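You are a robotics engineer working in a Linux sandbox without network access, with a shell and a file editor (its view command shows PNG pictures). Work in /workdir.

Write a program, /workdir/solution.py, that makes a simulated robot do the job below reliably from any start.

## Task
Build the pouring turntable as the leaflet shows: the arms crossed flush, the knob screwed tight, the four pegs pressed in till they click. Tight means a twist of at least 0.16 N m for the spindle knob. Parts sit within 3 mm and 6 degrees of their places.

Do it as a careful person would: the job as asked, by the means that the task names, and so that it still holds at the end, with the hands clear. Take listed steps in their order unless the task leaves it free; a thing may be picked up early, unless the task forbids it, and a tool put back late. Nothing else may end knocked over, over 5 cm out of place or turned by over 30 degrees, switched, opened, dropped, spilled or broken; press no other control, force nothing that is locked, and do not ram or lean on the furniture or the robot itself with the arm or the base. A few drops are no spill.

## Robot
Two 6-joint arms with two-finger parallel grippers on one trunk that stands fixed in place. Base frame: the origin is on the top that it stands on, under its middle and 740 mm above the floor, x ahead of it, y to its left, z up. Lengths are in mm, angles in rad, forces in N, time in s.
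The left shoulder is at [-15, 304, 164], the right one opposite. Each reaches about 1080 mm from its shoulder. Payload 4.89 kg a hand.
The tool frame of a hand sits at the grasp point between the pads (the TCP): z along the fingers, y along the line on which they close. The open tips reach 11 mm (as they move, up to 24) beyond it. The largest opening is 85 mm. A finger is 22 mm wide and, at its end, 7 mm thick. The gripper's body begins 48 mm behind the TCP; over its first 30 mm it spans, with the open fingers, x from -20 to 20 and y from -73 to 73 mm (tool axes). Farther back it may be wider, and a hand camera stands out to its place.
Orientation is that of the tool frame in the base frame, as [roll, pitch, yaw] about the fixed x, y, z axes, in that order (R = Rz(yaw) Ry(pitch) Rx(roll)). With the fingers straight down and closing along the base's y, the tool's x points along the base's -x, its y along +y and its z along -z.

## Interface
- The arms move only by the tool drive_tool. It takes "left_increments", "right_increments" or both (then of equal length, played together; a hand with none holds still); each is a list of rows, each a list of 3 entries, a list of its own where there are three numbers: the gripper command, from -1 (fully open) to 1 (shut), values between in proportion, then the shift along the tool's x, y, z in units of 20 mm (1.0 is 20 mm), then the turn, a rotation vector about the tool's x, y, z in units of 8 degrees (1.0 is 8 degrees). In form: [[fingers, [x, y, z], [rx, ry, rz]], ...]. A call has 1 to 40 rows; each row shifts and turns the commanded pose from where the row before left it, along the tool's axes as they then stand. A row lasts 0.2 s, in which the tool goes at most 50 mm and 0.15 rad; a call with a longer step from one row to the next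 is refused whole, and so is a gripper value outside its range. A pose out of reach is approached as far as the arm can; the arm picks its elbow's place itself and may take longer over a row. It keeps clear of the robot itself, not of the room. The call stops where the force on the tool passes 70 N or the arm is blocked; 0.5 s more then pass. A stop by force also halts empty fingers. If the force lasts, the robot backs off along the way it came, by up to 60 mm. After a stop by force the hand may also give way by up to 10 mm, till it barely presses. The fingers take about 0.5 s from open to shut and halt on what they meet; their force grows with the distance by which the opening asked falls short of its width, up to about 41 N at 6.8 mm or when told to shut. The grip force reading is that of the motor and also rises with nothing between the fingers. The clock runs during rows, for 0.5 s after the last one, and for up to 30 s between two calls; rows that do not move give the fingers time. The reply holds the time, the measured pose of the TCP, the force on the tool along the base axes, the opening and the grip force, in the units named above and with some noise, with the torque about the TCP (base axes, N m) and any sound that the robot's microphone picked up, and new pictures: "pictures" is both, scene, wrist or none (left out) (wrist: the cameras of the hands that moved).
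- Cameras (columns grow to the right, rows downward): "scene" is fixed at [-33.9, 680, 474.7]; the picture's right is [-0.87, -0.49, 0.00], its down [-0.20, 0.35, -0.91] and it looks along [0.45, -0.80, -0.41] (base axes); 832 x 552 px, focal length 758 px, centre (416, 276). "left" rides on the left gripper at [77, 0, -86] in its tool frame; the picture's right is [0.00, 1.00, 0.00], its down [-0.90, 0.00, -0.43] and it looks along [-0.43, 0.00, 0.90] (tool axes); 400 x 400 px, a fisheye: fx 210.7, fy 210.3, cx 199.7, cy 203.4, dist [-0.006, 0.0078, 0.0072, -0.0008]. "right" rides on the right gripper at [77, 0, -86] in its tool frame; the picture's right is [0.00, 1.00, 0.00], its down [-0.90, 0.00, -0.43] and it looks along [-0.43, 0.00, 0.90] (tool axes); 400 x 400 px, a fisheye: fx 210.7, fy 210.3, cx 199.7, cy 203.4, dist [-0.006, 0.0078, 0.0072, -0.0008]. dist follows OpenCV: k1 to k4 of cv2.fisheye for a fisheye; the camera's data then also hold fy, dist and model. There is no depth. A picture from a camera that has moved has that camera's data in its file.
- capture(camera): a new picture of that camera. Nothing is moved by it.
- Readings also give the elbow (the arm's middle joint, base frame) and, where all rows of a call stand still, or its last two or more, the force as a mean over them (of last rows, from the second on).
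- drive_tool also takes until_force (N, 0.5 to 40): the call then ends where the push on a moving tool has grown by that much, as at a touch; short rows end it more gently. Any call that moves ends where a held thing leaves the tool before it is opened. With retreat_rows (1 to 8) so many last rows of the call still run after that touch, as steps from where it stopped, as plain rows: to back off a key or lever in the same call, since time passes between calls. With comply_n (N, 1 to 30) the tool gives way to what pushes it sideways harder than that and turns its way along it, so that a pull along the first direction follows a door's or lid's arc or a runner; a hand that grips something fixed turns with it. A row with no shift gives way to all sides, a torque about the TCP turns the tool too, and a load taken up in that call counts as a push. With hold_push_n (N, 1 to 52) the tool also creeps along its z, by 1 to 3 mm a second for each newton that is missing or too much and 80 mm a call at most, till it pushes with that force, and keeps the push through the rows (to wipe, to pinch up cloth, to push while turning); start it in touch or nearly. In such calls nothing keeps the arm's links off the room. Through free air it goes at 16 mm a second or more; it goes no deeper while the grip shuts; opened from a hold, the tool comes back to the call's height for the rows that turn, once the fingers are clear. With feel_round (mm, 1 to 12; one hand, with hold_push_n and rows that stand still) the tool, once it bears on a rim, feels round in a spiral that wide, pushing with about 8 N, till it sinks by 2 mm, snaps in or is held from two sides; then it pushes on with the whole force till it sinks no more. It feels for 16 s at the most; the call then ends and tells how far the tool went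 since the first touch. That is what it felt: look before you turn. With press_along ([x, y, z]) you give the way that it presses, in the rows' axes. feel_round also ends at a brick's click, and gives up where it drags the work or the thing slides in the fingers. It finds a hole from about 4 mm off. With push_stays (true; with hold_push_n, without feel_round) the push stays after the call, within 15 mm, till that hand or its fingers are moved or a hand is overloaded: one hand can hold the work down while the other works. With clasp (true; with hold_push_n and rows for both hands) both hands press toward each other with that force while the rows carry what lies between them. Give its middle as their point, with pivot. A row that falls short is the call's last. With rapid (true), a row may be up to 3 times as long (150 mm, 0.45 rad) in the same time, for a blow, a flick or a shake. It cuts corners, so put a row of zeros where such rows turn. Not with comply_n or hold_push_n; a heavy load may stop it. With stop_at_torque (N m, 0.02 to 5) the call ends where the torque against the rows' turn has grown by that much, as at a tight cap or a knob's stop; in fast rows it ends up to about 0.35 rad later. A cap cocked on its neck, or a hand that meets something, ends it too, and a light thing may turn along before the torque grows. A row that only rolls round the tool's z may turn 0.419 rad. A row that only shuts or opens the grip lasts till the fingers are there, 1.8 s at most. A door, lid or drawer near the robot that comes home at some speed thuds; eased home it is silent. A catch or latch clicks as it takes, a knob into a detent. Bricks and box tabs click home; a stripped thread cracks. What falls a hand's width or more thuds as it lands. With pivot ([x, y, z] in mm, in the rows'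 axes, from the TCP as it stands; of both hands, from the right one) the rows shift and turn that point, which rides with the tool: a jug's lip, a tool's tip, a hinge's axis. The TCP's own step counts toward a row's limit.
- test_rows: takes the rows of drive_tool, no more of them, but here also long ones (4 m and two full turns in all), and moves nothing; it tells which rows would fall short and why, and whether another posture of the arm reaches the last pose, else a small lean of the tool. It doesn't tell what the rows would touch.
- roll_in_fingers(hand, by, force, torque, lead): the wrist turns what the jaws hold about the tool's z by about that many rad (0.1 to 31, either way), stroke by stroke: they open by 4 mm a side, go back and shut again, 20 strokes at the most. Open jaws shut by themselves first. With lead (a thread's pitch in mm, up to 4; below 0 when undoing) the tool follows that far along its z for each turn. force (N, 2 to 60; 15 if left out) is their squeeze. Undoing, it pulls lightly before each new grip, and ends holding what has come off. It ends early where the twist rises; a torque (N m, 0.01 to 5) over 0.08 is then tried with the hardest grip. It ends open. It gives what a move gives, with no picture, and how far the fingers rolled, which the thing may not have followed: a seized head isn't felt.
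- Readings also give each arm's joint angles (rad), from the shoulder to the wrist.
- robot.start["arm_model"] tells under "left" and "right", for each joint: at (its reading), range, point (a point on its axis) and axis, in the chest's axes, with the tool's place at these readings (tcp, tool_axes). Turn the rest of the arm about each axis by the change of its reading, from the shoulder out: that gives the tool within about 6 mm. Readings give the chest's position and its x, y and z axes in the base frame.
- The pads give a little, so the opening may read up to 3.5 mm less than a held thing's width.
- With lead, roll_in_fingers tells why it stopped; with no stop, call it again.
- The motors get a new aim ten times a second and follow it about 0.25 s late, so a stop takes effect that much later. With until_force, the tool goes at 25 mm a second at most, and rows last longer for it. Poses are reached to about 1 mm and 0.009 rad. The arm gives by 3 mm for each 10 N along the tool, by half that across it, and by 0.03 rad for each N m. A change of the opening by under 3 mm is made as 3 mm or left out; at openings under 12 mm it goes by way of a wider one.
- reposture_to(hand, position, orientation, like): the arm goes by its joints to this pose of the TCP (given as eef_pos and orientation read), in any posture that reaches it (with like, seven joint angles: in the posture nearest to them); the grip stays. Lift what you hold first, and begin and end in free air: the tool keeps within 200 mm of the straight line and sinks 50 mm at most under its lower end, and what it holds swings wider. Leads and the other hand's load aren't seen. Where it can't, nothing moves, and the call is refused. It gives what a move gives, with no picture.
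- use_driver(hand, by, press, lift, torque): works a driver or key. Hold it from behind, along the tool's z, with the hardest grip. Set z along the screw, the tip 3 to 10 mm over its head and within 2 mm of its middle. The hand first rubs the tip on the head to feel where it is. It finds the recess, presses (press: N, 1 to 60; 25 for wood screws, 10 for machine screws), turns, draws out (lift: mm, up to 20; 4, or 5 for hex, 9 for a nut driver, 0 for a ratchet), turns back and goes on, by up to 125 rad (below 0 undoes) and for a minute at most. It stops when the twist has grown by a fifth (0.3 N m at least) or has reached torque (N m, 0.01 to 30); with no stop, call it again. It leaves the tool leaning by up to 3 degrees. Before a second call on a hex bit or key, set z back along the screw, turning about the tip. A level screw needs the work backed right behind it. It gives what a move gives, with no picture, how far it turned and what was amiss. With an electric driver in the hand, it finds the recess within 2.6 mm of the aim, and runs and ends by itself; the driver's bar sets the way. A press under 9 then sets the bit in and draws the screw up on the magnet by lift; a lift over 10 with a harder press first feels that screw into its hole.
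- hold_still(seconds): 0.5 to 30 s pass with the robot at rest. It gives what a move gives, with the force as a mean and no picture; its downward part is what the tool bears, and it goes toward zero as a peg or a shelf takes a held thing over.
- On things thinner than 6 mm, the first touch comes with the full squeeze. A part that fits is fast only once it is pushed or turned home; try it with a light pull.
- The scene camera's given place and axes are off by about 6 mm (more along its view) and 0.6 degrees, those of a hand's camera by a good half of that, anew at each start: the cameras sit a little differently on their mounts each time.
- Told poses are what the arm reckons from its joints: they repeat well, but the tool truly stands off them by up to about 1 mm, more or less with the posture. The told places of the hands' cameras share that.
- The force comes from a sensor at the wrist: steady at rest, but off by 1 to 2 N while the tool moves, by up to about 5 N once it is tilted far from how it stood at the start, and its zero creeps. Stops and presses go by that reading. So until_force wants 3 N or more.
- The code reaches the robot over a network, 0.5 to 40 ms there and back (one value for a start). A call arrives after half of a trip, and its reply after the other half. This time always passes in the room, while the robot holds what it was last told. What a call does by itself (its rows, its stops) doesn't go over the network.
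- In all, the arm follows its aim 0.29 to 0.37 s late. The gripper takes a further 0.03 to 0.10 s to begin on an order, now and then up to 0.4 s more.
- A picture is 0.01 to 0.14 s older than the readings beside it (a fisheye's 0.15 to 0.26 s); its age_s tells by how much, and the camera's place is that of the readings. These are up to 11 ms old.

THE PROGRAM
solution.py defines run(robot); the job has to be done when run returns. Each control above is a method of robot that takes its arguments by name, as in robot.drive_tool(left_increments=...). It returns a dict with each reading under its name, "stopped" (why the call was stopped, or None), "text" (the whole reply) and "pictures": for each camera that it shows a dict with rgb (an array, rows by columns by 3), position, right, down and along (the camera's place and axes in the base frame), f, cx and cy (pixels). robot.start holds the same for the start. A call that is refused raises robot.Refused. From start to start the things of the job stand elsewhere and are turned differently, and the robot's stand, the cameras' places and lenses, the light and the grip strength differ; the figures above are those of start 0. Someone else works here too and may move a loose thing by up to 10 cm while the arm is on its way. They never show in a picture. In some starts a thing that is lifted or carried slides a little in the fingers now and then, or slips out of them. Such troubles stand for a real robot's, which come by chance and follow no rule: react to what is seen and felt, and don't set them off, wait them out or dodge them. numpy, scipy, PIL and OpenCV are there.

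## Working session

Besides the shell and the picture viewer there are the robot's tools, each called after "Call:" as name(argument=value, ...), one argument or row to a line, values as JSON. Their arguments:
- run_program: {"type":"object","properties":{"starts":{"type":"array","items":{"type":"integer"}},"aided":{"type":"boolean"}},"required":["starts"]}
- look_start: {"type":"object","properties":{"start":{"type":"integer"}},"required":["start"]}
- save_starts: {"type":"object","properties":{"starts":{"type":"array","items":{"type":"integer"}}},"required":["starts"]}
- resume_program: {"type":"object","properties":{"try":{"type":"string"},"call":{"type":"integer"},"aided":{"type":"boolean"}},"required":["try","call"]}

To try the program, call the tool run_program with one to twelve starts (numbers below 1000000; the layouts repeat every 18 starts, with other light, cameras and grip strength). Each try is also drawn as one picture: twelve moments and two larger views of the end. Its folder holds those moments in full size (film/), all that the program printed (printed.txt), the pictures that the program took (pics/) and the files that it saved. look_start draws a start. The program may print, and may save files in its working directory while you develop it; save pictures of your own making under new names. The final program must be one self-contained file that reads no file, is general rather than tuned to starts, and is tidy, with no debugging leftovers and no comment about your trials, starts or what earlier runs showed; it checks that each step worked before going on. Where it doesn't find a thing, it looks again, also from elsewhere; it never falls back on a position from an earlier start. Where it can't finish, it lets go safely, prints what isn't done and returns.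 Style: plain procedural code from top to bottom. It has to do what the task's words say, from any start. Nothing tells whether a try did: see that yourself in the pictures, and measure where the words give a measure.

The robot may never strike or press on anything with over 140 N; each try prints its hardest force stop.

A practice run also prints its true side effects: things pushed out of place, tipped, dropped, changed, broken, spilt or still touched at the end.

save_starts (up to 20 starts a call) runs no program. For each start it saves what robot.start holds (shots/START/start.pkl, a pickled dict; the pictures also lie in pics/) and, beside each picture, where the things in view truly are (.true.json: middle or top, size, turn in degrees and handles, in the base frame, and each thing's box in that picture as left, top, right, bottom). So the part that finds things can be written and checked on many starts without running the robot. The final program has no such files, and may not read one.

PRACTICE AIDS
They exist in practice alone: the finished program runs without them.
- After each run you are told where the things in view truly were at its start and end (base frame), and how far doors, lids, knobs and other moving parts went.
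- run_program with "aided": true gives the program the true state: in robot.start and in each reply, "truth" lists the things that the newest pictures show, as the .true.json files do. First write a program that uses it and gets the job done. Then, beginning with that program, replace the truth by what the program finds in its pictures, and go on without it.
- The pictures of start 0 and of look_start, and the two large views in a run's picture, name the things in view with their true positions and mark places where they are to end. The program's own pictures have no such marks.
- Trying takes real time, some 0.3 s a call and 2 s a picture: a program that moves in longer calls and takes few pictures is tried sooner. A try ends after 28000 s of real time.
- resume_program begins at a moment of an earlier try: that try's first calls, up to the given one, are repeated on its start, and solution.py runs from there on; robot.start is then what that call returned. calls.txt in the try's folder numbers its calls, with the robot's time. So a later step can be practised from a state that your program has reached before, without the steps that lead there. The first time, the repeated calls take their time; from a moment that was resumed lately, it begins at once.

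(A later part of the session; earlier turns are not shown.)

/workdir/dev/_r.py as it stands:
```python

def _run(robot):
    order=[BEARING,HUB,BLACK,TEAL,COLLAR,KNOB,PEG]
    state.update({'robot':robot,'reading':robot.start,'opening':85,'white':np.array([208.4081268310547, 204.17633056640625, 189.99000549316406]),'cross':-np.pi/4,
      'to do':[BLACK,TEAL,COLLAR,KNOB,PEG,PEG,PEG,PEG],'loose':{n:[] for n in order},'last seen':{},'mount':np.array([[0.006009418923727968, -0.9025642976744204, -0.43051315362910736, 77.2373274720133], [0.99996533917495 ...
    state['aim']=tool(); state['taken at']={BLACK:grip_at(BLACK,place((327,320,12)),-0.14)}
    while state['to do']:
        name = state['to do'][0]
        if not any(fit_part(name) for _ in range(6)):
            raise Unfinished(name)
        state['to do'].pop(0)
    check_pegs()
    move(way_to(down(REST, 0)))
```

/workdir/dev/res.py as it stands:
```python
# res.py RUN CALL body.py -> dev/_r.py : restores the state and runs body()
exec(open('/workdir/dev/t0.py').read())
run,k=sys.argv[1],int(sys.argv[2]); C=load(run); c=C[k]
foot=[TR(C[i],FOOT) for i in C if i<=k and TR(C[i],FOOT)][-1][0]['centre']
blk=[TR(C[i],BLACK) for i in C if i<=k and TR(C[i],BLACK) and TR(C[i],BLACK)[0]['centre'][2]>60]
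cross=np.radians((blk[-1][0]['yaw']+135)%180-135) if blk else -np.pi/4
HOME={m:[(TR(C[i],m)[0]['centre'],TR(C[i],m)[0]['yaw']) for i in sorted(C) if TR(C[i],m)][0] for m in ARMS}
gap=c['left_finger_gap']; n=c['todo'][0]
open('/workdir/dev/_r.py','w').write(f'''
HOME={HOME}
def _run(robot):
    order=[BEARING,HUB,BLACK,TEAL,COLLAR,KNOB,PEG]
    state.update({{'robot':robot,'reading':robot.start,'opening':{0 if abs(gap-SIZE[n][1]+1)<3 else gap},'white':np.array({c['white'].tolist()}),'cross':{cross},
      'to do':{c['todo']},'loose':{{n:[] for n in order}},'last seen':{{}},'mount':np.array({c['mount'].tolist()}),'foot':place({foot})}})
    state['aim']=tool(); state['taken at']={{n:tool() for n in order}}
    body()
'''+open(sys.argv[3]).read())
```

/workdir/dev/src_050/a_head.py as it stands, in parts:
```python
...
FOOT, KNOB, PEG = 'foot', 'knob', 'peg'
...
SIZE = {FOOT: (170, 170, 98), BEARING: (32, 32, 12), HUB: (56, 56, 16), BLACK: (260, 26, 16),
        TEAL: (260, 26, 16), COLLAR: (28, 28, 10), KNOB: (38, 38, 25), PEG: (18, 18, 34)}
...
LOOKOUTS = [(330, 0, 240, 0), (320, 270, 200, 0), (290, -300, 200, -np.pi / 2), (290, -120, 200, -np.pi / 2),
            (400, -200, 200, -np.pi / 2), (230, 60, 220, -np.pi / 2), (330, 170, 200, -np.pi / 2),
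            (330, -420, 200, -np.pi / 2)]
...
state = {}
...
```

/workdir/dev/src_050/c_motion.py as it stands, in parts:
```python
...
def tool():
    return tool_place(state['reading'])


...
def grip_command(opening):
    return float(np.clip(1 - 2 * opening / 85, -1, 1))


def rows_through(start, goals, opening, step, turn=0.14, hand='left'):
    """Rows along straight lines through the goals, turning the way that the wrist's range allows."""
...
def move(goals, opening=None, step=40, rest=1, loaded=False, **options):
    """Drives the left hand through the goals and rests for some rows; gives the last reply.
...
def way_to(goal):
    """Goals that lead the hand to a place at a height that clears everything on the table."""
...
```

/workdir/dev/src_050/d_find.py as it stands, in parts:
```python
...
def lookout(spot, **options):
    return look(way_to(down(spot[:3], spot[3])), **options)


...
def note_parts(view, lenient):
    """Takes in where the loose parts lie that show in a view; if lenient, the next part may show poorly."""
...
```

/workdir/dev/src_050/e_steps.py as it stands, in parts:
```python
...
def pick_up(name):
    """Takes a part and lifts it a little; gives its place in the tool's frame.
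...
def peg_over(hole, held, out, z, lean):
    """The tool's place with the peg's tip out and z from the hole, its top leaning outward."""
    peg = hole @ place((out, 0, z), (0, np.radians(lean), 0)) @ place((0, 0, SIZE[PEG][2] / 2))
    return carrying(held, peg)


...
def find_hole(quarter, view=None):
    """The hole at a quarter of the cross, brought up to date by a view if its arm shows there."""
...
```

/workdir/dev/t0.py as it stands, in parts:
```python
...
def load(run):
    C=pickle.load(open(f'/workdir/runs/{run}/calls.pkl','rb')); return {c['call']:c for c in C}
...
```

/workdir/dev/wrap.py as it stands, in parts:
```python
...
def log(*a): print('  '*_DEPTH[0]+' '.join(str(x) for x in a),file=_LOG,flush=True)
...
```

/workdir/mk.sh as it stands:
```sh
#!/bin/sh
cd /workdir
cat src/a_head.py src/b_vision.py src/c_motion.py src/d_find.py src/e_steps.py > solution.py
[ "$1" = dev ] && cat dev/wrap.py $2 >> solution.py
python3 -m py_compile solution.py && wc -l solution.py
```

Call:
run_program(
  starts=[112,113,114,115,116,117,118,119,120,121,122,123],
)

```text
start 112: the program ran to its end; ended at 598 s after 233 calls; force stops 0; side effects: none; picture: runs/050_start112/film.png
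truly, at the start (base frame, mm): spindle foot middle [230.0, 65.0, 49.0], turned -74.0 degrees; ball bearing middle [211.0, -194.0, 10.0], turned 94.0 degrees; hub disc middle [224.0, -293.0, 12.0], turned 94.0 degrees; nylon collar middle [286.0, -188.0, 9.0], turned 94.0 degrees; black arm middle [313.0, 349.0, 12.0], turned -168.0 degrees; teal arm middle [328.0, 281.0, 12.0], turned -168.0 degrees; spindle knob middle [304.0, -287.0, 17.0], turned 94.0 degrees; canvas peg middle [360.0, -162.0, 24.0], turned 94.0 degrees; canvas peg middle [363.0, -212.0, 24.0], turned 94.0 degrees; canvas peg middle [367.0, -262.0, 24.0], turned 94.0 degrees; canvas peg middle [371.0, -312.0, 24.0], turned 94.0 degrees; turntable leaflet middle [560.0, -45.0, 133.0], turned -87.0 degrees; turntable parts tray middle [290.0, -243.0, 9.0], turned -86.0 degrees; turntable arms tray middle [320.0, 315.0, 6.0], turned -78.0 degrees; dial tray middle [517.0, 35.0, 665.0], turned -90.0 degrees
truly, at the end (base frame, mm): spindle foot middle [229.0, 66.0, 49.0], turned -74.0 degrees; hub disc middle [229.0, 66.0, 54.0], turned 119.0 degrees; black arm middle [229.0, 66.0, 70.0], turned 137.0 degrees; teal arm middle [229.0, 66.0, 70.0], turned -133.0 degrees; spindle knob middle [229.0, 66.0, 101.0], turned 149.0 degrees; canvas peg middle [151.0, -16.0, 85.0], turned 52.0 degrees; canvas peg middle [305.0, 148.0, 84.0], turned -129.0 degrees; canvas peg middle [147.0, 143.0, 84.0], turned -64.0 degrees; canvas peg middle [311.0, -11.0, 85.0], turned 141.0 degrees; turntable arms tray middle [320.0, 315.0, 6.0], turned -78.0 degrees; yellow t-shirt middle [265.0, 605.0, 22.0], its own corners (two of the hem, then the upper outer ends) [[315.0, 629.0, 3.0], [261.0, 599.0, 2.0],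 [232.0, 667.0, 1.0], [309.0, 490.0, 1.0]], the middle of its top edge [219.0, 570.0, 2.0], 22% lying open

start 113: the program ran to its end; ended at 576 s after 221 calls; force stops 0; side effects: none; picture: runs/050_start113/film.png
truly, at the start (base frame, mm): spindle foot middle [264.0, 54.0, 49.0], turned 91.0 degrees; ball bearing middle [212.0, -247.0, 10.0], turned 104.0 degrees; hub disc middle [241.0, -342.0, 12.0], turned 104.0 degrees; nylon collar middle [284.0, -228.0, 9.0], turned 104.0 degrees; black arm middle [333.0, 338.0, 12.0], turned 174.0 degrees; teal arm middle [325.0, 268.0, 12.0], turned 174.0 degrees; spindle knob middle [319.0, -323.0, 17.0], turned 104.0 degrees; canvas peg middle [352.0, -190.0, 24.0], turned 104.0 degrees; canvas peg middle [365.0, -239.0, 24.0], turned 104.0 degrees; canvas peg middle [377.0, -287.0, 24.0], turned 104.0 degrees; canvas peg middle [389.0, -336.0, 24.0], turned 104.0 degrees; turntable leaflet middle [591.0, -31.0, 133.0], turned -88.0 degrees; turntable parts tray middle [298.0, -281.0, 9.0], turned -76.0 degrees; turntable arms tray middle [329.0, 303.0, 6.0], turned -96.0 degrees
truly, at the end (base frame, mm): spindle foot middle [264.0, 55.0, 49.0], turned 91.0 degrees; ball bearing middle [264.0, 55.0, 40.0], turned 112.0 degrees; hub disc middle [264.0, 55.0, 54.0], turned 119.0 degrees; nylon collar middle [264.0, 55.0, 83.0], turned 112.0 degrees; black arm middle [264.0, 55.0, 70.0], turned 136.0 degrees; teal arm middle [264.0, 54.0, 70.0], turned -134.0 degrees; spindle knob middle [264.0, 55.0, 101.0], turned 158.0 degrees; canvas peg middle [342.0, 135.0, 84.0], turned -120.0 degrees; canvas peg middle [185.0, -26.0, 84.0], turned 61.0 degrees; canvas peg middle [345.0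, -24.0, 84.0], turned 147.0 degrees; canvas peg middle [183.0, 133.0, 85.0], turned -55.0 degrees; turntable arms tray middle [329.0, 303.0, 6.0], turned -96.0 degrees

start 114: the program ran to its end; ended at 569 s after 223 calls; force stops 0; side effects: none; picture: runs/050_start114/film.png
truly, at the start (base frame, mm): spindle foot middle [284.0, 13.0, 49.0], turned -23.0 degrees; ball bearing middle [231.0, -241.0, 10.0], turned 103.0 degrees; hub disc middle [259.0, -337.0, 12.0], turned 103.0 degrees; nylon collar middle [304.0, -224.0, 9.0], turned 103.0 degrees; black arm middle [274.0, 274.0, 12.0], turned -178.0 degrees; teal arm middle [277.0, 205.0, 12.0], turned -178.0 degrees; spindle knob middle [336.0, -319.0, 17.0], turned 103.0 degrees; canvas peg middle [373.0, -188.0, 24.0], turned 103.0 degrees; canvas peg middle [384.0, -237.0, 24.0], turned 103.0 degrees; canvas peg middle [395.0, -285.0, 24.0], turned 103.0 degrees; canvas peg middle [407.0, -334.0, 24.0], turned 103.0 degrees; turntable leaflet middle [586.0, 46.0, 133.0], turned -90.0 degrees; turntable parts tray middle [317.0, -278.0, 9.0], turned -77.0 degrees
truly, at the end (base frame, mm): spindle foot middle [284.0, 13.0, 49.0], turned -23.0 degrees; ball bearing middle [284.0, 13.0, 40.0], turned 112.0 degrees; hub disc middle [284.0, 13.0, 54.0], turned 118.0 degrees; nylon collar middle [284.0, 13.0, 83.0], turned 111.0 degrees; black arm middle [285.0, 13.0, 70.0], turned 137.0 degrees; teal arm middle [284.0, 13.0, 70.0], turned -134.0 degrees; spindle knob middle [284.0, 13.0, 101.0], turned 157.0 degrees; canvas peg middle [207.0, -69.0, 84.0], turned 60.0 degrees; canvas peg middle [203.0, 90.0, 85.0], turned -55.0 degrees; canvas peg middle [362.0, 94.0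, 84.0], turned -121.0 degrees; canvas peg middle [366.0, -64.0, 85.0], turned 149.0 degrees; turntable arms tray middle [275.0, 239.0, 6.0], turned -88.0 degrees; turntable leaflet middle [586.0, 46.0, 133.0], turned -90.0 degrees

start 115: the program ran to its end; ended at 572 s after 224 calls; force stops 0; side effects: none; picture: runs/050_start115/film.png
truly, at the start (base frame, mm): spindle foot middle [242.0, 58.0, 49.0], turned -122.0 degrees; ball bearing middle [228.0, -211.0, 10.0], turned 91.0 degrees; hub disc middle [235.0, -311.0, 12.0], turned 91.0 degrees; nylon collar middle [303.0, -210.0, 9.0], turned 91.0 degrees; black arm middle [319.0, 328.0, 12.0], turned -177.0 degrees; teal arm middle [323.0, 258.0, 12.0], turned -177.0 degrees; spindle knob middle [315.0, -310.0, 17.0], turned 91.0 degrees; canvas peg middle [378.0, -188.0, 24.0], turned 91.0 degrees; canvas peg middle [379.0, -238.0, 24.0], turned 91.0 degrees; canvas peg middle [380.0, -288.0, 24.0], turned 91.0 degrees; canvas peg middle [380.0, -338.0, 24.0], turned 91.0 degrees; turntable leaflet middle [594.0, 21.0, 133.0], turned -90.0 degrees; turntable parts tray middle [304.0, -265.0, 9.0], turned -89.0 degrees; turntable arms tray middle [321.0, 293.0, 6.0], turned -87.0 degrees
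truly, at the end (base frame, mm): spindle foot middle [242.0, 58.0, 49.0], turned -122.0 degrees; ball bearing middle [242.0, 59.0, 40.0], turned 89.0 degrees; hub disc middle [242.0, 59.0, 54.0], turned 118.0 degrees; nylon collar middle [242.0, 58.0, 83.0], turned 92.0 degrees; black arm middle [242.0, 58.0, 70.0], turned 136.0 degrees; teal arm middle [241.0, 58.0, 70.0], turned -135.0 degrees; spindle knob middle [242.0, 58.0, 101.0], turned 145.0 degrees; canvas peg middle [163.0, -22.0, 84.0], turned 47.0 degrees; canvas peg middle [320.0, 139.0, 84.0], turned -133.0 degrees; canvas peg middle [162.0, 137.0, 84.0], turned -68.0 degrees; canvas peg middle [322.0, -20.0, 84.0], turned 137.0 degrees; turntable arms tray middle [321.0, 293.0, 6.0], turned -87.0 degrees; turntable leaflet middle [594.0, 21.0, 133.0], turned -90.0 degrees

start 116: the program ran to its end; ended at 600 s after 243 calls; force stops 0; side effects: none; picture: runs/050_start116/film.png
truly, at the start (base frame, mm): spindle foot middle [239.0, 12.0, 49.0], turned 144.0 degrees; ball bearing middle [200.0, -208.0, 10.0], turned 95.0 degrees; hub disc middle [214.0, -307.0, 12.0], turned 95.0 degrees; nylon collar middle [274.0, -201.0, 9.0], turned 95.0 degrees; black arm middle [327.0, 368.0, 12.0], turned 177.0 degrees; teal arm middle [323.0, 298.0, 12.0], turned 177.0 degrees; spindle knob middle [294.0, -300.0, 17.0], turned 95.0 degrees; canvas peg middle [347.0, -174.0, 24.0], turned 95.0 degrees; canvas peg middle [352.0, -224.0, 24.0], turned 95.0 degrees; canvas peg middle [357.0, -274.0, 24.0], turned 95.0 degrees; canvas peg middle [361.0, -324.0, 24.0], turned 95.0 degrees; turntable leaflet middle [542.0, -7.0, 133.0], turned -92.0 degrees; turntable parts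 tray middle [280.0, -256.0, 9.0], turned -85.0 degrees
truly, at the end (base frame, mm): spindle foot middle [238.0, 13.0, 49.0], turned 144.0 degrees; hub disc middle [238.0, 13.0, 54.0], turned 87.0 degrees; nylon collar middle [238.0, 13.0, 83.0], turned 95.0 degrees; black arm middle [239.0, 13.0, 70.0], turned 135.0 degrees; teal arm middle [238.0, 13.0, 70.0], turned -135.0 degrees; spindle knob middle [238.0, 13.0, 101.0], turned 151.0 degrees; canvas peg middle [158.0, -66.0, 84.0], turned 50.0 degrees; canvas peg middle [318.0, 92.0, 84.0], turned -130.0 degrees; canvas peg middle [159.0, 93.0, 84.0], turned -64.0 degrees; canvas peg middle [318.0, -67.0, 84.0], turned 141.0 degrees; turntable arms tray middle [325.0, 333.0, 6.0], turned -93.0 degrees; yellow t-shirt middle [265.0, 605.0, 22.0], its own corners (two of the hem, then the upper outer ends) [[316.0, 628.0, 3.0], [261.0, 599.0, 2.0], [233.0, 667.0, 1.0], [309.0, 490.0, 1.0]], the middle of its top edge [220.0, 570.0, 2.0], 22% lying open; turntable leaflet middle [542.0, -7.0, 133.0], turned -92.0 degrees

start 117: the program ran to its end; ended at 570 s after 223 calls; force stops 0; side effects: none; picture: runs/050_start117/film.png
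truly, at the start (base frame, mm): spindle foot middle [273.0, 5.0, 49.0], turned -160.0 degrees; ball bearing middle [211.0, -197.0, 10.0], turned 90.0 degrees; hub disc middle [216.0, -297.0, 12.0], turned 90.0 degrees; nylon collar middle [286.0, -197.0, 9.0], turned 90.0 degrees; black arm middle [273.0, 270.0, 12.0], turned -178.0 degrees; teal arm middle [276.0, 200.0, 12.0], turned -178.0 degrees; spindle knob middle [296.0, -297.0, 17.0], turned 90.0 degrees; canvas peg middle [361.0, -177.0, 24.0], turned 90.0 degrees; canvas peg middle [361.0, -227.0, 24.0], turned 90.0 degrees; canvas peg middle [361.0, -277.0, 24.0], turned 90.0 degrees; canvas peg middle [361.0, -327.0, 24.0], turned 90.0 degrees; turntable leaflet middle [576.0, 40.0, 133.0], turned -95.0 degrees; turntable parts tray middle [286.0, -252.0, 9.0], turned -90.0 degrees; turntable arms tray middle [275.0, 235.0, 6.0], turned -88.0 degrees
truly, at the end (base frame, mm): spindle foot middle [272.0, 5.0, 49.0], turned -160.0 degrees; ball bearing middle [272.0, 5.0, 40.0], turned 89.0 degrees; hub disc middle [273.0, 5.0, 54.0], turned 121.0 degrees; nylon collar middle [272.0, 5.0, 83.0], turned 91.0 degrees; black arm middle [272.0, 5.0, 70.0], turned 138.0 degrees; teal arm middle [272.0, 5.0, 70.0], turned -131.0 degrees; spindle knob middle [272.0, 5.0, 101.0], turned 143.0 degrees; canvas peg middle [356.0, -70.0, 84.0], turned 138.0 degrees; canvas peg middle [188.0, 79.0, 84.0], turned -66.0 degrees; canvas peg middle [346.0, 89.0, 85.0], turned -132.0 degrees; canvas peg middle [197.0, -80.0, 85.0], turned 48.0 degrees; turntable arms tray middle [275.0, 235.0, 6.0], turned -88.0 degrees; turntable leaflet middle [576.0, 40.0, 133.0], turned -95.0 degrees

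start 118: the program ran to its end; ended at 569 s after 224 calls; force stops 0; side effects: none; picture: runs/050_start118/film.png
truly, at the start (base frame, mm): spindle foot middle [366.0, 14.0, 49.0], turned -153.0 degrees; ball bearing middle [191.0, -215.0, 10.0], turned 98.0 degrees; hub disc middle [210.0, -314.0, 12.0], turned 98.0 degrees; nylon collar middle [265.0, -205.0, 9.0], turned 98.0 degrees; black arm middle [327.0, 323.0, 12.0], turned -179.0 degrees; teal arm middle [328.0, 253.0, 12.0], turned -179.0 degrees; spindle knob middle [290.0, -302.0, 17.0], turned 98.0 degrees; canvas peg middle [336.0, -174.0, 24.0], turned 98.0 degrees; canvas peg middle [344.0, -223.0, 24.0], turned 98.0 degrees; canvas peg middle [351.0, -273.0, 24.0], turned 98.0 degrees; canvas peg middle [358.0, -322.0, 24.0], turned 98.0 degrees; turntable leaflet middle [599.0, 15.0, 133.0], turned -90.0 degrees; turntable parts tray middle [273.0, -259.0, 9.0], turned -82.0 degrees; turntable arms tray middle [327.0, 288.0, 6.0], turned -89.0 degrees
truly, at the end (base frame, mm): spindle foot middle [366.0, 14.0, 49.0], turned -152.0 degrees; ball bearing middle [366.0, 14.0, 40.0], turned 98.0 degrees; hub disc middle [366.0, 14.0, 54.0], turned 111.0 degrees; nylon collar middle [366.0, 14.0, 83.0], turned 109.0 degrees; black arm middle [366.0, 14.0, 70.0], turned 136.0 degrees; teal arm middle [366.0, 14.0, 70.0], turned -134.0 degrees; spindle knob middle [366.0, 14.0, 101.0], turned 152.0 degrees; canvas peg middle [287.0, -66.0, 84.0], turned 54.0 degrees; canvas peg middle [444.0, 95.0, 85.0], turned -126.0 degrees; canvas peg middle [286.0, 93.0, 85.0], turned -61.0 degrees; canvas peg middle [446.0, -64.0, 84.0], turned 145.0 degrees; turntable arms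 tray middle [327.0, 288.0, 6.0], turned -89.0 degrees; turntable leaflet middle [599.0, 15.0, 133.0], turned -90.0 degrees

start 119: the program ran to its end; ended at 576 s after 225 calls; force stops 0; side effects: none; picture: runs/050_start119/film.png
truly, at the start (base frame, mm): spindle foot middle [285.0, -21.0, 49.0], turned -1.0 degrees; ball bearing middle [196.0, -235.0, 10.0], turned 95.0 degrees; hub disc middle [209.0, -334.0, 12.0], turned 95.0 degrees; nylon collar middle [270.0, -228.0, 9.0], turned 95.0 degrees; black arm middle [327.0, 320.0, 12.0], turned 172.0 degrees; teal arm middle [317.0, 251.0, 12.0], turned 172.0 degrees; spindle knob middle [289.0, -327.0, 17.0], turned 95.0 degrees; canvas peg middle [343.0, -202.0, 24.0], turned 95.0 degrees; canvas peg middle [348.0, -252.0, 24.0], turned 95.0 degrees; canvas peg middle [352.0, -302.0, 24.0], turned 95.0 degrees; canvas peg middle [356.0, -352.0, 24.0], turned 95.0 degrees; turntable leaflet middle [599.0, 15.0, 133.0], turned -90.0 degrees; turntable parts tray middle [275.0, -283.0, 9.0], turned -85.0 degrees; turntable arms tray middle [322.0, 286.0, 6.0], turned -98.0 degrees
truly, at the end (base frame, mm): spindle foot middle [284.0, -20.0, 49.0], turned -1.0 degrees; ball bearing middle [284.0, -20.0, 40.0], turned 94.0 degrees; hub disc middle [284.0, -20.0, 54.0], turned 124.0 degrees; nylon collar middle [284.0, -20.0, 83.0], turned 97.0 degrees; black arm middle [285.0, -20.0, 70.0], turned 138.0 degrees; teal arm middle [284.0, -20.0, 70.0], turned -132.0 degrees; spindle knob middle [284.0, -20.0, 101.0], turned 150.0 degrees; canvas peg middle [209.0, -103.0, 84.0], turned 54.0 degrees; canvas peg middle [202.0, 56.0, 84.0], turned -63.0 degrees; canvas peg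 middle [360.0, 63.0, 84.0], turned -127.0 degrees; canvas peg middle [368.0, -96.0, 84.0], turned 143.0 degrees; turntable arms tray middle [322.0, 286.0, 6.0], turned -98.0 degrees; turntable leaflet middle [599.0, 15.0, 133.0], turned -90.0 degrees

start 120: the program ran to its end; ended at 552 s after 221 calls; force stops 0; side effects: none; picture: runs/050_start120/film.png
truly, at the start (base frame, mm): spindle foot middle [295.0, -68.0, 49.0], turned -17.0 degrees; ball bearing middle [197.0, -250.0, 10.0], turned 90.0 degrees; hub disc middle [202.0, -350.0, 12.0], turned 90.0 degrees; nylon collar middle [272.0, -250.0, 9.0], turned 90.0 degrees; black arm middle [313.0, 288.0, 12.0], turned 170.0 degrees; teal arm middle [302.0, 219.0, 12.0], turned 170.0 degrees; spindle knob middle [282.0, -350.0, 17.0], turned 90.0 degrees; canvas peg middle [346.0, -229.0, 24.0], turned 90.0 degrees; canvas peg middle [347.0, -279.0, 24.0], turned 90.0 degrees; canvas peg middle [347.0, -329.0, 24.0], turned 90.0 degrees; canvas peg middle [347.0, -379.0, 24.0], turned 90.0 degrees; turntable leaflet middle [585.0, -95.0, 133.0], turned -94.0 degrees; turntable arms tray middle [307.0, 253.0, 6.0], turned -100.0 degrees; turntable parts tray middle [272.0, -305.0, 9.0], turned -90.0 degrees; dial tray middle [517.0, -15.0, 665.0], turned -90.0 degrees; clock movement middle [404.0, -15.0, 671.0], turned -90.0 degrees
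truly, at the end (base frame, mm): spindle foot middle [295.0, -67.0, 49.0], turned -17.0 degrees; hub disc middle [295.0, -67.0, 54.0], turned 119.0 degrees; black arm middle [295.0, -67.0, 70.0], turned 135.0 degrees; teal arm middle [295.0, -67.0, 70.0], turned -135.0 degrees; spindle knob middle [295.0, -67.0, 101.0], turned 149.0 degrees; canvas peg middle [216.0, 12.0, 84.0], turned -70.0 degrees; canvas peg middle [375.0, 12.0, 84.0], turned -135.0 degrees; canvas peg middle [215.0, -146.0, 84.0], turned 45.0 degrees; canvas peg middle [375.0, -147.0, 85.0], turned 146.0 degrees; turntable arms tray middle [307.0, 253.0, 6.0], turned -100.0 degrees

start 121: the program ran to its end; ended at 569 s after 241 calls; force stops 0; side effects: none; picture: runs/050_start121/film.png
truly, at the start (base frame, mm): spindle foot middle [316.0, -13.0, 49.0], turned -147.0 degrees; ball bearing middle [218.0, -252.0, 10.0], turned 103.0 degrees; hub disc middle [246.0, -348.0, 12.0], turned 103.0 degrees; nylon collar middle [291.0, -235.0, 9.0], turned 103.0 degrees; black arm middle [324.0, 306.0, 12.0], turned 170.0 degrees; teal arm middle [311.0, 237.0, 12.0], turned 170.0 degrees; spindle knob middle [324.0, -330.0, 17.0], turned 103.0 degrees; canvas peg middle [359.0, -198.0, 24.0], turned 103.0 degrees; canvas peg middle [370.0, -247.0, 24.0], turned 103.0 degrees; canvas peg middle [382.0, -295.0, 24.0], turned 103.0 degrees; canvas peg middle [394.0, -344.0, 24.0], turned 103.0 degrees; turntable leaflet middle [598.0, 8.0, 133.0], turned -89.0 degrees; turntable parts tray middle [303.0, -288.0, 9.0], turned -77.0 degrees; turntable arms tray middle [317.0, 271.0, 6.0], turned -100.0 degrees
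truly, at the end (base frame, mm): spindle foot middle [315.0, -12.0, 49.0], turned -147.0 degrees; ball bearing middle [315.0, -12.0, 40.0], turned 113.0 degrees; hub disc middle [316.0, -12.0, 54.0], turned 116.0 degrees; nylon collar middle [315.0, -12.0, 83.0], turned 113.0 degrees; black arm middle [316.0, -12.0, 70.0], turned 136.0 degrees; teal arm middle [315.0, -12.0, 70.0], turned -134.0 degrees; spindle knob middle [315.0, -12.0, 101.0], turned 157.0 degrees; canvas peg middle [235.0, 66.0, 84.0], turned -56.0 degrees; canvas peg middle [393.0, 69.0, 85.0], turned -121.0 degrees; canvas peg middle [396.0, -90.0, 85.0], turned 149.0 degrees; canvas peg middle [237.0, -93.0, 85.0], turned 59.0 degrees; turntable arms tray middle [317.0, 271.0, 6.0], turned -100.0 degrees; turntable leaflet middle [598.0, 8.0, 133.0], turned -89.0 degrees

start 122: the program ran to its end; ended at 710 s after 303 calls; force stops 0; side effects: none; picture: runs/050_start122/film.png
truly, at the start (base frame, mm): spindle foot middle [324.0, 39.0, 49.0], turned 108.0 degrees; ball bearing middle [203.0, -194.0, 10.0], turned 97.0 degrees; hub disc middle [220.0, -292.0, 12.0], turned 97.0 degrees; nylon collar middle [277.0, -185.0, 9.0], turned 97.0 degrees; black arm middle [317.0, 332.0, 12.0], turned -180.0 degrees; teal arm middle [317.0, 262.0, 12.0], turned -180.0 degrees; spindle knob middle [299.0, -283.0, 17.0], turned 97.0 degrees; canvas peg middle [349.0, -156.0, 24.0], turned 97.0 degrees; canvas peg middle [355.0, -206.0, 24.0], turned 97.0 degrees; canvas peg middle [361.0, -255.0, 24.0], turned 97.0 degrees; canvas peg middle [367.0, -305.0, 24.0], turned 97.0 degrees; turntable leaflet middle [571.0, -62.0, 133.0], turned -87.0 degrees; turntable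 parts tray middle [284.0, -239.0, 9.0], turned -83.0 degrees; turntable arms tray middle [317.0, 297.0, 6.0], turned -90.0 degrees
truly, at the end (base frame, mm): spindle foot middle [323.0, 40.0, 49.0], turned 108.0 degrees; ball bearing middle [323.0, 40.0, 40.0], turned 96.0 degrees; hub disc middle [324.0, 40.0, 54.0], turned 123.0 degrees; nylon collar middle [323.0, 40.0, 83.0], turned 103.0 degrees; black arm middle [323.0, 40.0, 70.0], turned 135.0 degrees; teal arm middle [323.0, 40.0, 70.0], turned -137.0 degrees; spindle knob middle [323.0, 40.0, 101.0], turned 151.0 degrees; canvas peg middle [355.0, -205.0, 27.0], turned 0.0 degrees; canvas peg middle [244.0, 120.0, 85.0], turned -62.0 degrees; canvas peg middle [406.0, 117.0, 84.0], turned -130.0 degrees; turntable arms tray middle [317.0, 297.0, 6.0], turned -90.0 degrees; yellow t-shirt middle [265.0, 605.0, 22.0], its own corners (two of the hem, then the upper outer ends) [[315.0, 629.0, 3.0], [261.0, 599.0, 2.0], [232.0, 667.0, 1.0], [309.0, 490.0, 1.0]], the middle of its top edge [219.0, 570.0, 2.0], 22% lying open
Not finished: the peg can't be picked up.
Still to fit: peg.

start 123: the program ran to its end; ended at 626 s after 253 calls; force stops 0; side effects: none; picture: runs/050_start123/film.png
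truly, at the start (base frame, mm): spindle foot middle [282.0, -3.0, 49.0], turned 119.0 degrees; ball bearing middle [209.0, -220.0, 10.0], turned 94.0 degrees; hub disc middle [221.0, -319.0, 12.0], turned 94.0 degrees; nylon collar middle [283.0, -214.0, 9.0], turned 94.0 degrees; black arm middle [322.0, 317.0, 12.0], turned -177.0 degrees; teal arm middle [325.0, 247.0, 12.0], turned -177.0 degrees; spindle knob middle [301.0, -313.0, 17.0], turned 94.0 degrees; canvas peg middle [356.0, -188.0, 24.0], turned 94.0 degrees; canvas peg middle [360.0, -238.0, 24.0], turned 94.0 degrees; canvas peg middle [364.0, -288.0, 24.0], turned 94.0 degrees; canvas peg middle [368.0, -338.0, 24.0], turned 94.0 degrees; turntable leaflet middle [599.0, 15.0, 133.0], turned -90.0 degrees; turntable parts tray middle [288.0, -269.0, 9.0], turned -86.0 degrees; turntable arms tray middle [324.0, 282.0, 6.0], turned -87.0 degrees
truly, at the end (base frame, mm): spindle foot middle [357.0, -50.0, 49.0], turned 120.0 degrees; hub disc middle [357.0, -50.0, 54.0], turned 125.0 degrees; black arm middle [357.0, -50.0, 70.0], turned 135.0 degrees; teal arm middle [356.0, -50.0, 70.0], turned -135.0 degrees; spindle knob middle [357.0, -50.0, 101.0], turned -5.0 degrees; canvas peg middle [437.0, -129.0, 85.0], turned 141.0 degrees; canvas peg middle [435.0, 30.0, 84.0], turned -129.0 degrees; canvas peg middle [277.0, 29.0, 84.0], turned -65.0 degrees; canvas peg middle [277.0, -130.0, 84.0], turned 50.0 degrees; turntable arms tray middle [324.0, 282.0, 6.0], turned -87.0 degrees; yellow t-shirt middle [265.0, 605.0, 22.0], its own corners (two of the hem, then the upper outer ends) [[315.0, 629.0, 3.0], [261.0, 599.0, 2.0], [232.0, 667.0, 1.0], [309.0, 490.0, 1.0]], the middle of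 its top edge [219.0, 570.0, 2.0], 22% lying open; turntable leaflet middle [599.0, 15.0, 133.0], turned -90.0 degrees
```

```bash
cd /workdir; python3 - <<'E'
import cv2,numpy as np,glob,json
fs=sorted(glob.glob('runs/050_start122/pics/*left.png'))
print(len(fs))
sel=fs[-42:]
ims=[]
for f in sel:
    c=json.load(open(f[:-4]+'.json'))
    im=cv2.imread(f); cv2.putText(im,f.split('/')[-1][:3]+' '+str([round(x) for x in c['position']]),(4,20),0,0.6,(0,0,255),2); ims.append(cv2.resize(im,(280,280)))
while len(ims)%7: ims.append(ims[0]*0)
cv2.imwrite('dev/o.png',np.vstack([np.hstack(ims[i:i+7]) for i in range(0,len(ims),7)]))
E
```

```text
103
```

View /workdir/dev/o.png

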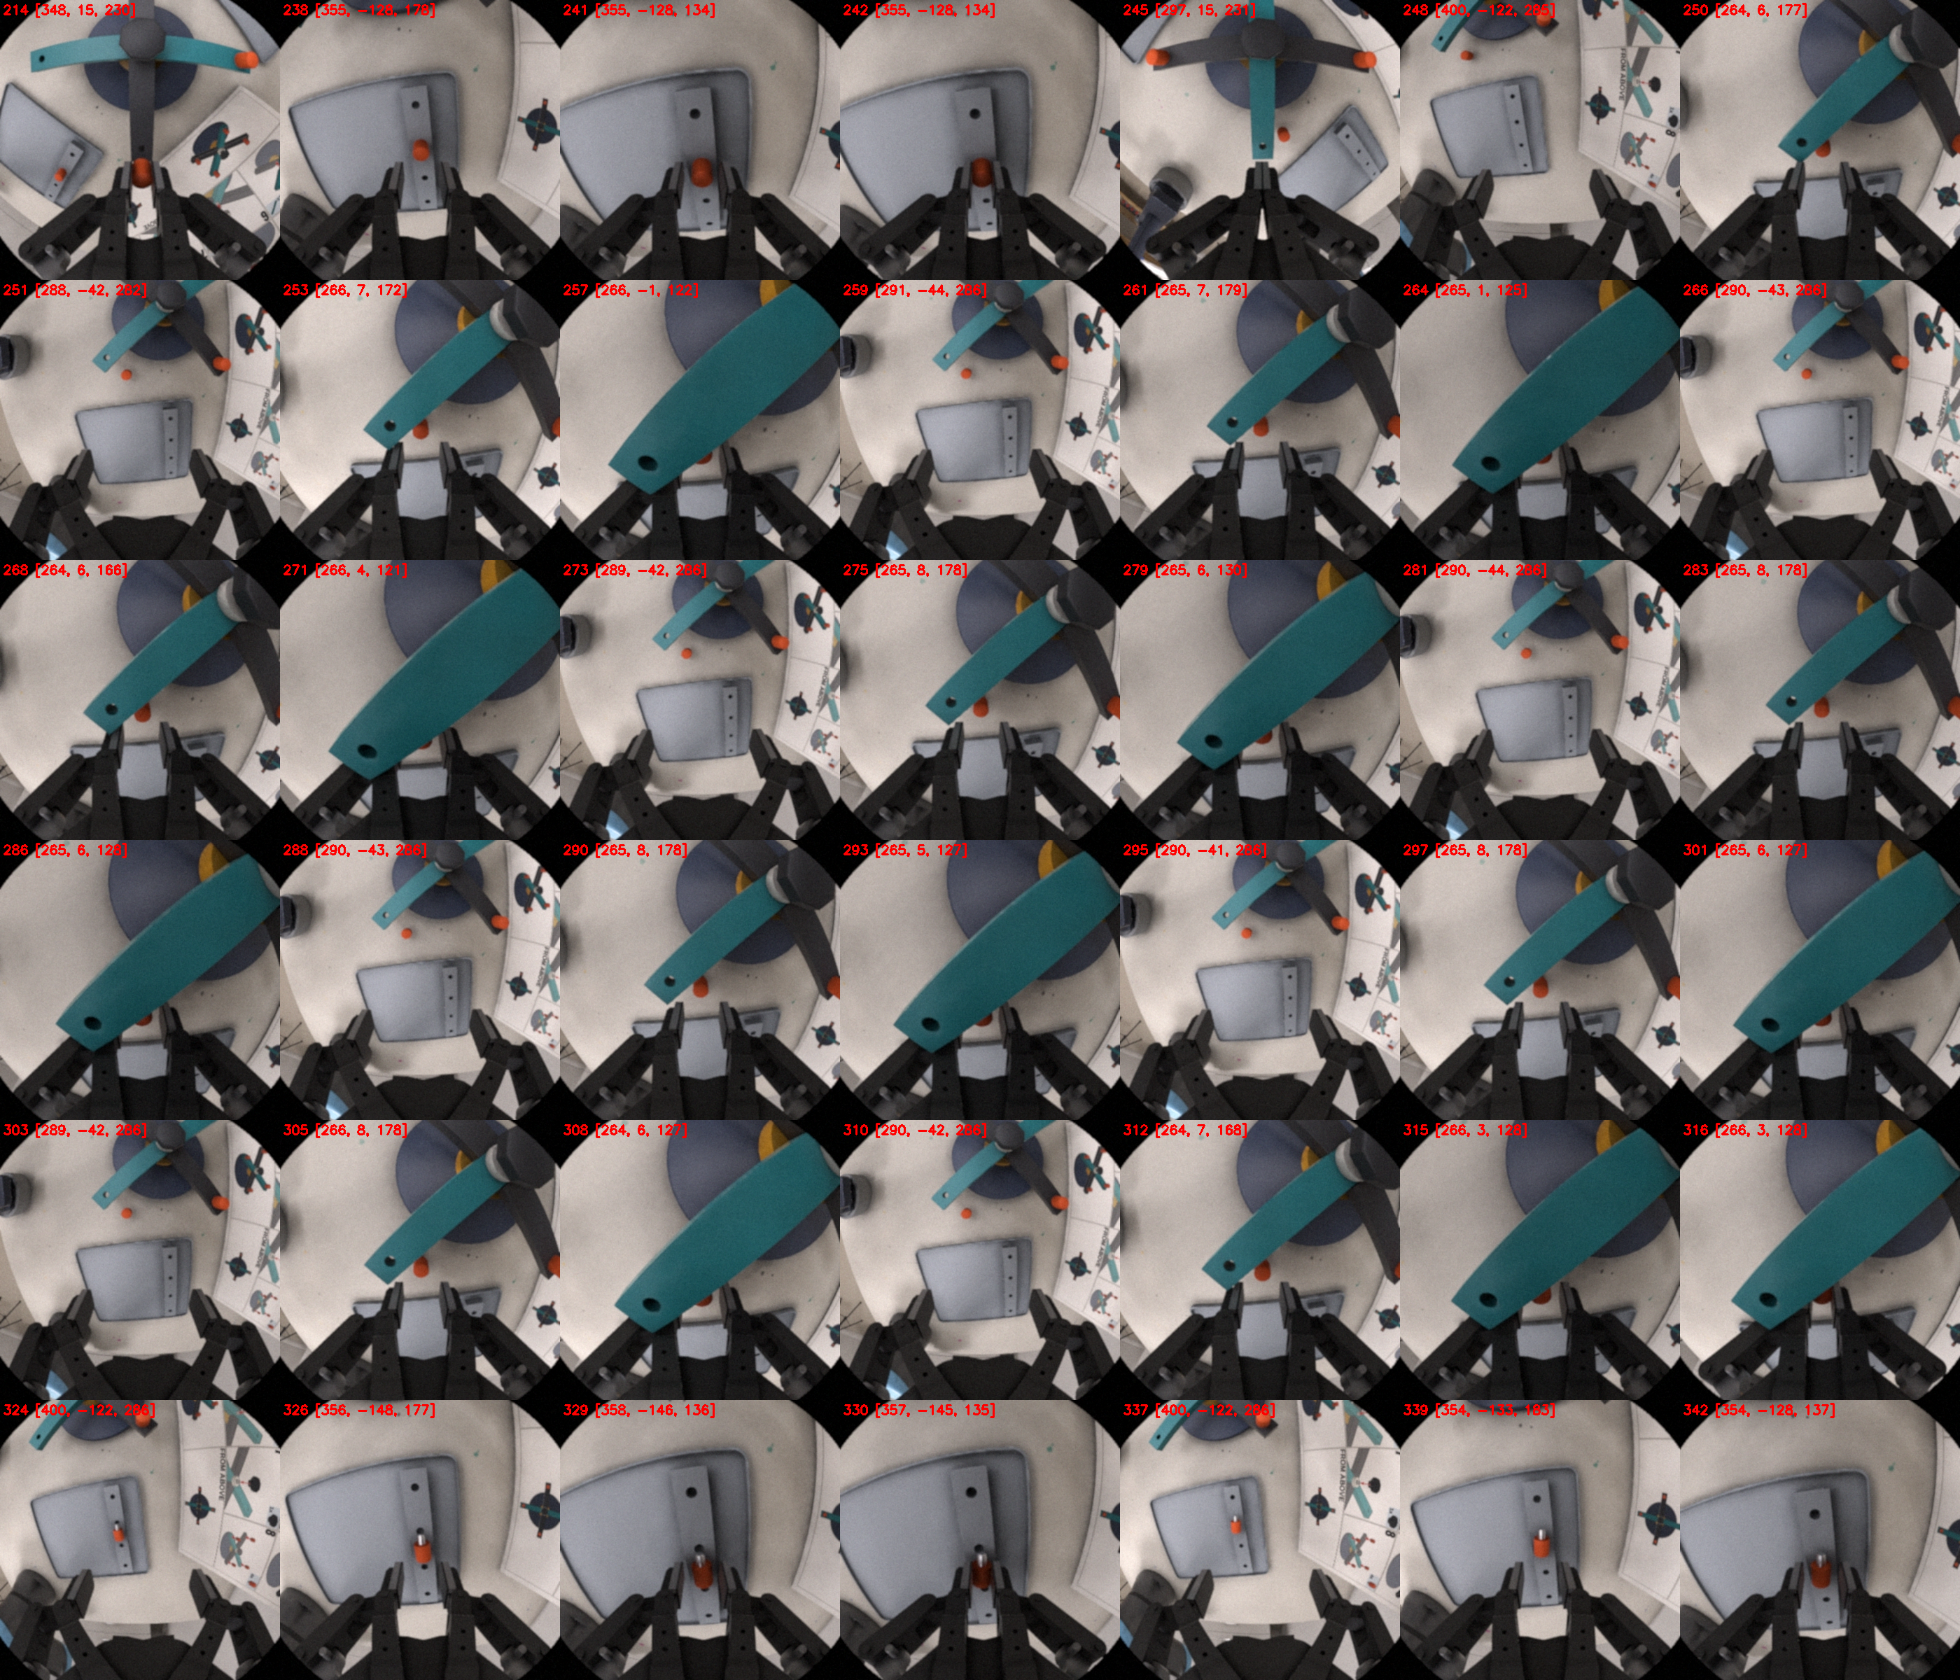

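```bash
cd /workdir; cat dev/drop.py; for r in 046_start1034 047_start88 046_start1003; do echo $r; grep -A3 -E "^>> fit_part \[(knob|peg|nylon collar|hub disc)\]" runs/$r/log.txt | grep -E "fit_part" | head -0; awk '/#[0-9]+ /{match($0,/#[0-9]+/); c=substr($0,RSTART+1,RLENGTH-1)} /^>> fit_part/{printf "%s after %s; ", $3, c}' runs/$r/log.txt; echo; grep -m1 "truly\|foot" runs/$r/log.txt | cut -c1-100; done
```

```text
# ---- practice only: drop parts on the way
_hov=hover_over_spindle
_drops={}
def hover_over_spindle(name,held,yaw):
    rng=state.setdefault('rng',np.random.default_rng(int(abs(state['robot'].start['left_eef_pos'][1])*10)))
    if _drops.get(name,0)<{BEARING:2,HUB:2,BLACK:2,TEAL:1}.get(name,0):
        _drops[name]=_drops.get(name,0)+1
        rows=rows_through(tool(),way_to(carrying(held,on_spindle(130,yaw))),0,40)
        k=int(rng.integers(2,7))
        for r in rows[k:]: r[0]=grip_command(SIZE[name][1]+12)
        log('DROP',name,k)
        state['reading']=state['robot'].drive_tool(left_increments=rows[:k+3])
        r=move([],opening=0,rest=4,pictures='both')
        log('DROPPED',[(t['centre'],t['tilt']) for t in r.get('truth',[]) if t['name']==name])
        return None
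    return _hov(name,held,yaw)
_fp=fit_part
def fit_part(name):
    if name==COLLAR: raise Unfinished('enough')
    return _fp(name)
046_start1034
[ball after 13; [hub after 28; [black after 42; [teal after 57; [nylon after 71; [knob] after 85; [peg] after 102; [peg] after 129; [peg] after 155; [peg] after 183; 
      == see_foot [view] -> True
047_start88
[ball after 13; [hub after 29; [black after 48; [teal after 68; [nylon after 82; [knob] after 98; [peg] after 115; [peg] after 140; [peg] after 170; [peg] after 198; 
      == see_foot [view] -> True
046_start1003
[ball after 13; [hub after 28; [black after 42; [teal after 62; [nylon after 76; [knob] after 92; [peg] after 109; [peg] after 149; [peg] after 176; [peg] after 206; 
      == see_foot [view] -> True
```

```bash
cd /workdir; cat > dev/b7.py <<'E'
def drop_on_way(name,goal,share):
    rows=rows_through(tool(),way_to(goal),0,40)
    k=max(2,int(share*len(rows)))
    for r in rows[k:]: r[0]=grip_command(SIZE[name][1]+12)
    state['reading']=state['robot'].drive_tool(left_increments=rows[:k+3]); state['aim']=tool()
    log('DROP',name,k,len(rows),tool()[:3,3].round())
    move([],opening=85,rest=8)
def body():
    note_parts(lookout(LOOKOUTS[2],opening=85),False)
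    for quarter,share in zip((0,1,2,3),SHARES):
        held=pick_up(PEG)
        drop_on_way(PEG,peg_over(find_hole(quarter),held,0,24,0),share)
    seen={}
    for spot in LOOKOUTS:
        lookout(spot)
        for t in state['reading'].get('truth',[]):
            if t['name']=='canvas peg': seen[tuple(np.round(np.array(t['centre'])/10))]=(t['centre'],t['tilt'],t['yaw'],round(np.linalg.norm(np.subtract(t['centre'][:2],state['foot'][:2,3]))))
    print(state['foot'][:2,3],list(seen.values()))
E
(echo "SHARES=(0.3,0.45,0.6,0.8)"; cat dev/b7.py) > dev/_b.py; python3 dev/res.py 046_start1034 102 dev/_b.py && ./mk.sh dev dev/_r.py
```

```text
1261 solution.py
```

Call:
resume_program(
  try="046_start1034",
  call=102,
  aided=true,
)

```text
start 1034: the program ran to its end; ended at 455 s after 45 calls; force stops 0; side effects: none; picture: runs/051_start1034/film.png
truly, at the start (base frame, mm): spindle foot middle [239.0, 12.0, 49.0], turned 144.0 degrees; ball bearing middle [200.0, -208.0, 10.0], turned 95.0 degrees; hub disc middle [214.0, -307.0, 12.0], turned 95.0 degrees; nylon collar middle [274.0, -201.0, 9.0], turned 95.0 degrees; black arm middle [327.0, 368.0, 12.0], turned 177.0 degrees; teal arm middle [323.0, 298.0, 12.0], turned 177.0 degrees; spindle knob middle [294.0, -300.0, 17.0], turned 95.0 degrees; canvas peg middle [347.0, -174.0, 24.0], turned 95.0 degrees; canvas peg middle [352.0, -224.0, 24.0], turned 95.0 degrees; canvas peg middle [357.0, -274.0, 24.0], turned 95.0 degrees; canvas peg middle [361.0, -324.0, 24.0], turned 95.0 degrees; turntable leaflet middle [542.0, -7.0, 133.0], turned -92.0 degrees; turntable parts tray middle [280.0, -256.0, 9.0], turned -85.0 degrees
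truly, at the end (base frame, mm): spindle foot middle [238.0, 13.0, 49.0], turned 144.0 degrees; ball bearing middle [238.0, 13.0, 40.0], turned 100.0 degrees; hub disc middle [238.0, 13.0, 54.0], turned 125.0 degrees; nylon collar middle [238.0, 13.0, 83.0], turned 97.0 degrees; black arm middle [238.0, 12.0, 70.0], turned 135.0 degrees; teal arm middle [238.0, 12.0, 70.0], turned -135.0 degrees; spindle knob middle [238.0, 13.0, 101.0], turned 148.0 degrees; canvas peg middle [182.0, -98.0, 9.0], turned 10.0 degrees; canvas peg middle [336.0, -102.0, 17.0], turned 130.0 degrees; canvas peg middle [357.0, -274.0, 24.0], turned 104.0 degrees; turntable parts tray middle [280.0, -256.0, 9.0], turned -85.0 degrees
[238.  13.] [([182.0, -98.0, 9.0], 90, 10.0, 124), ([336.0, -102.0, 17.0], 0, 130.0, 151), ([357.0, -274.0, 24.0], 0, 104.0, 311), ([248.0, -90.0, 17.0], 0, 18.0, 103)]
left ['knob', 'peg', 'peg', 'peg', 'peg'] clock 455.1 calls 45 pics 21
```

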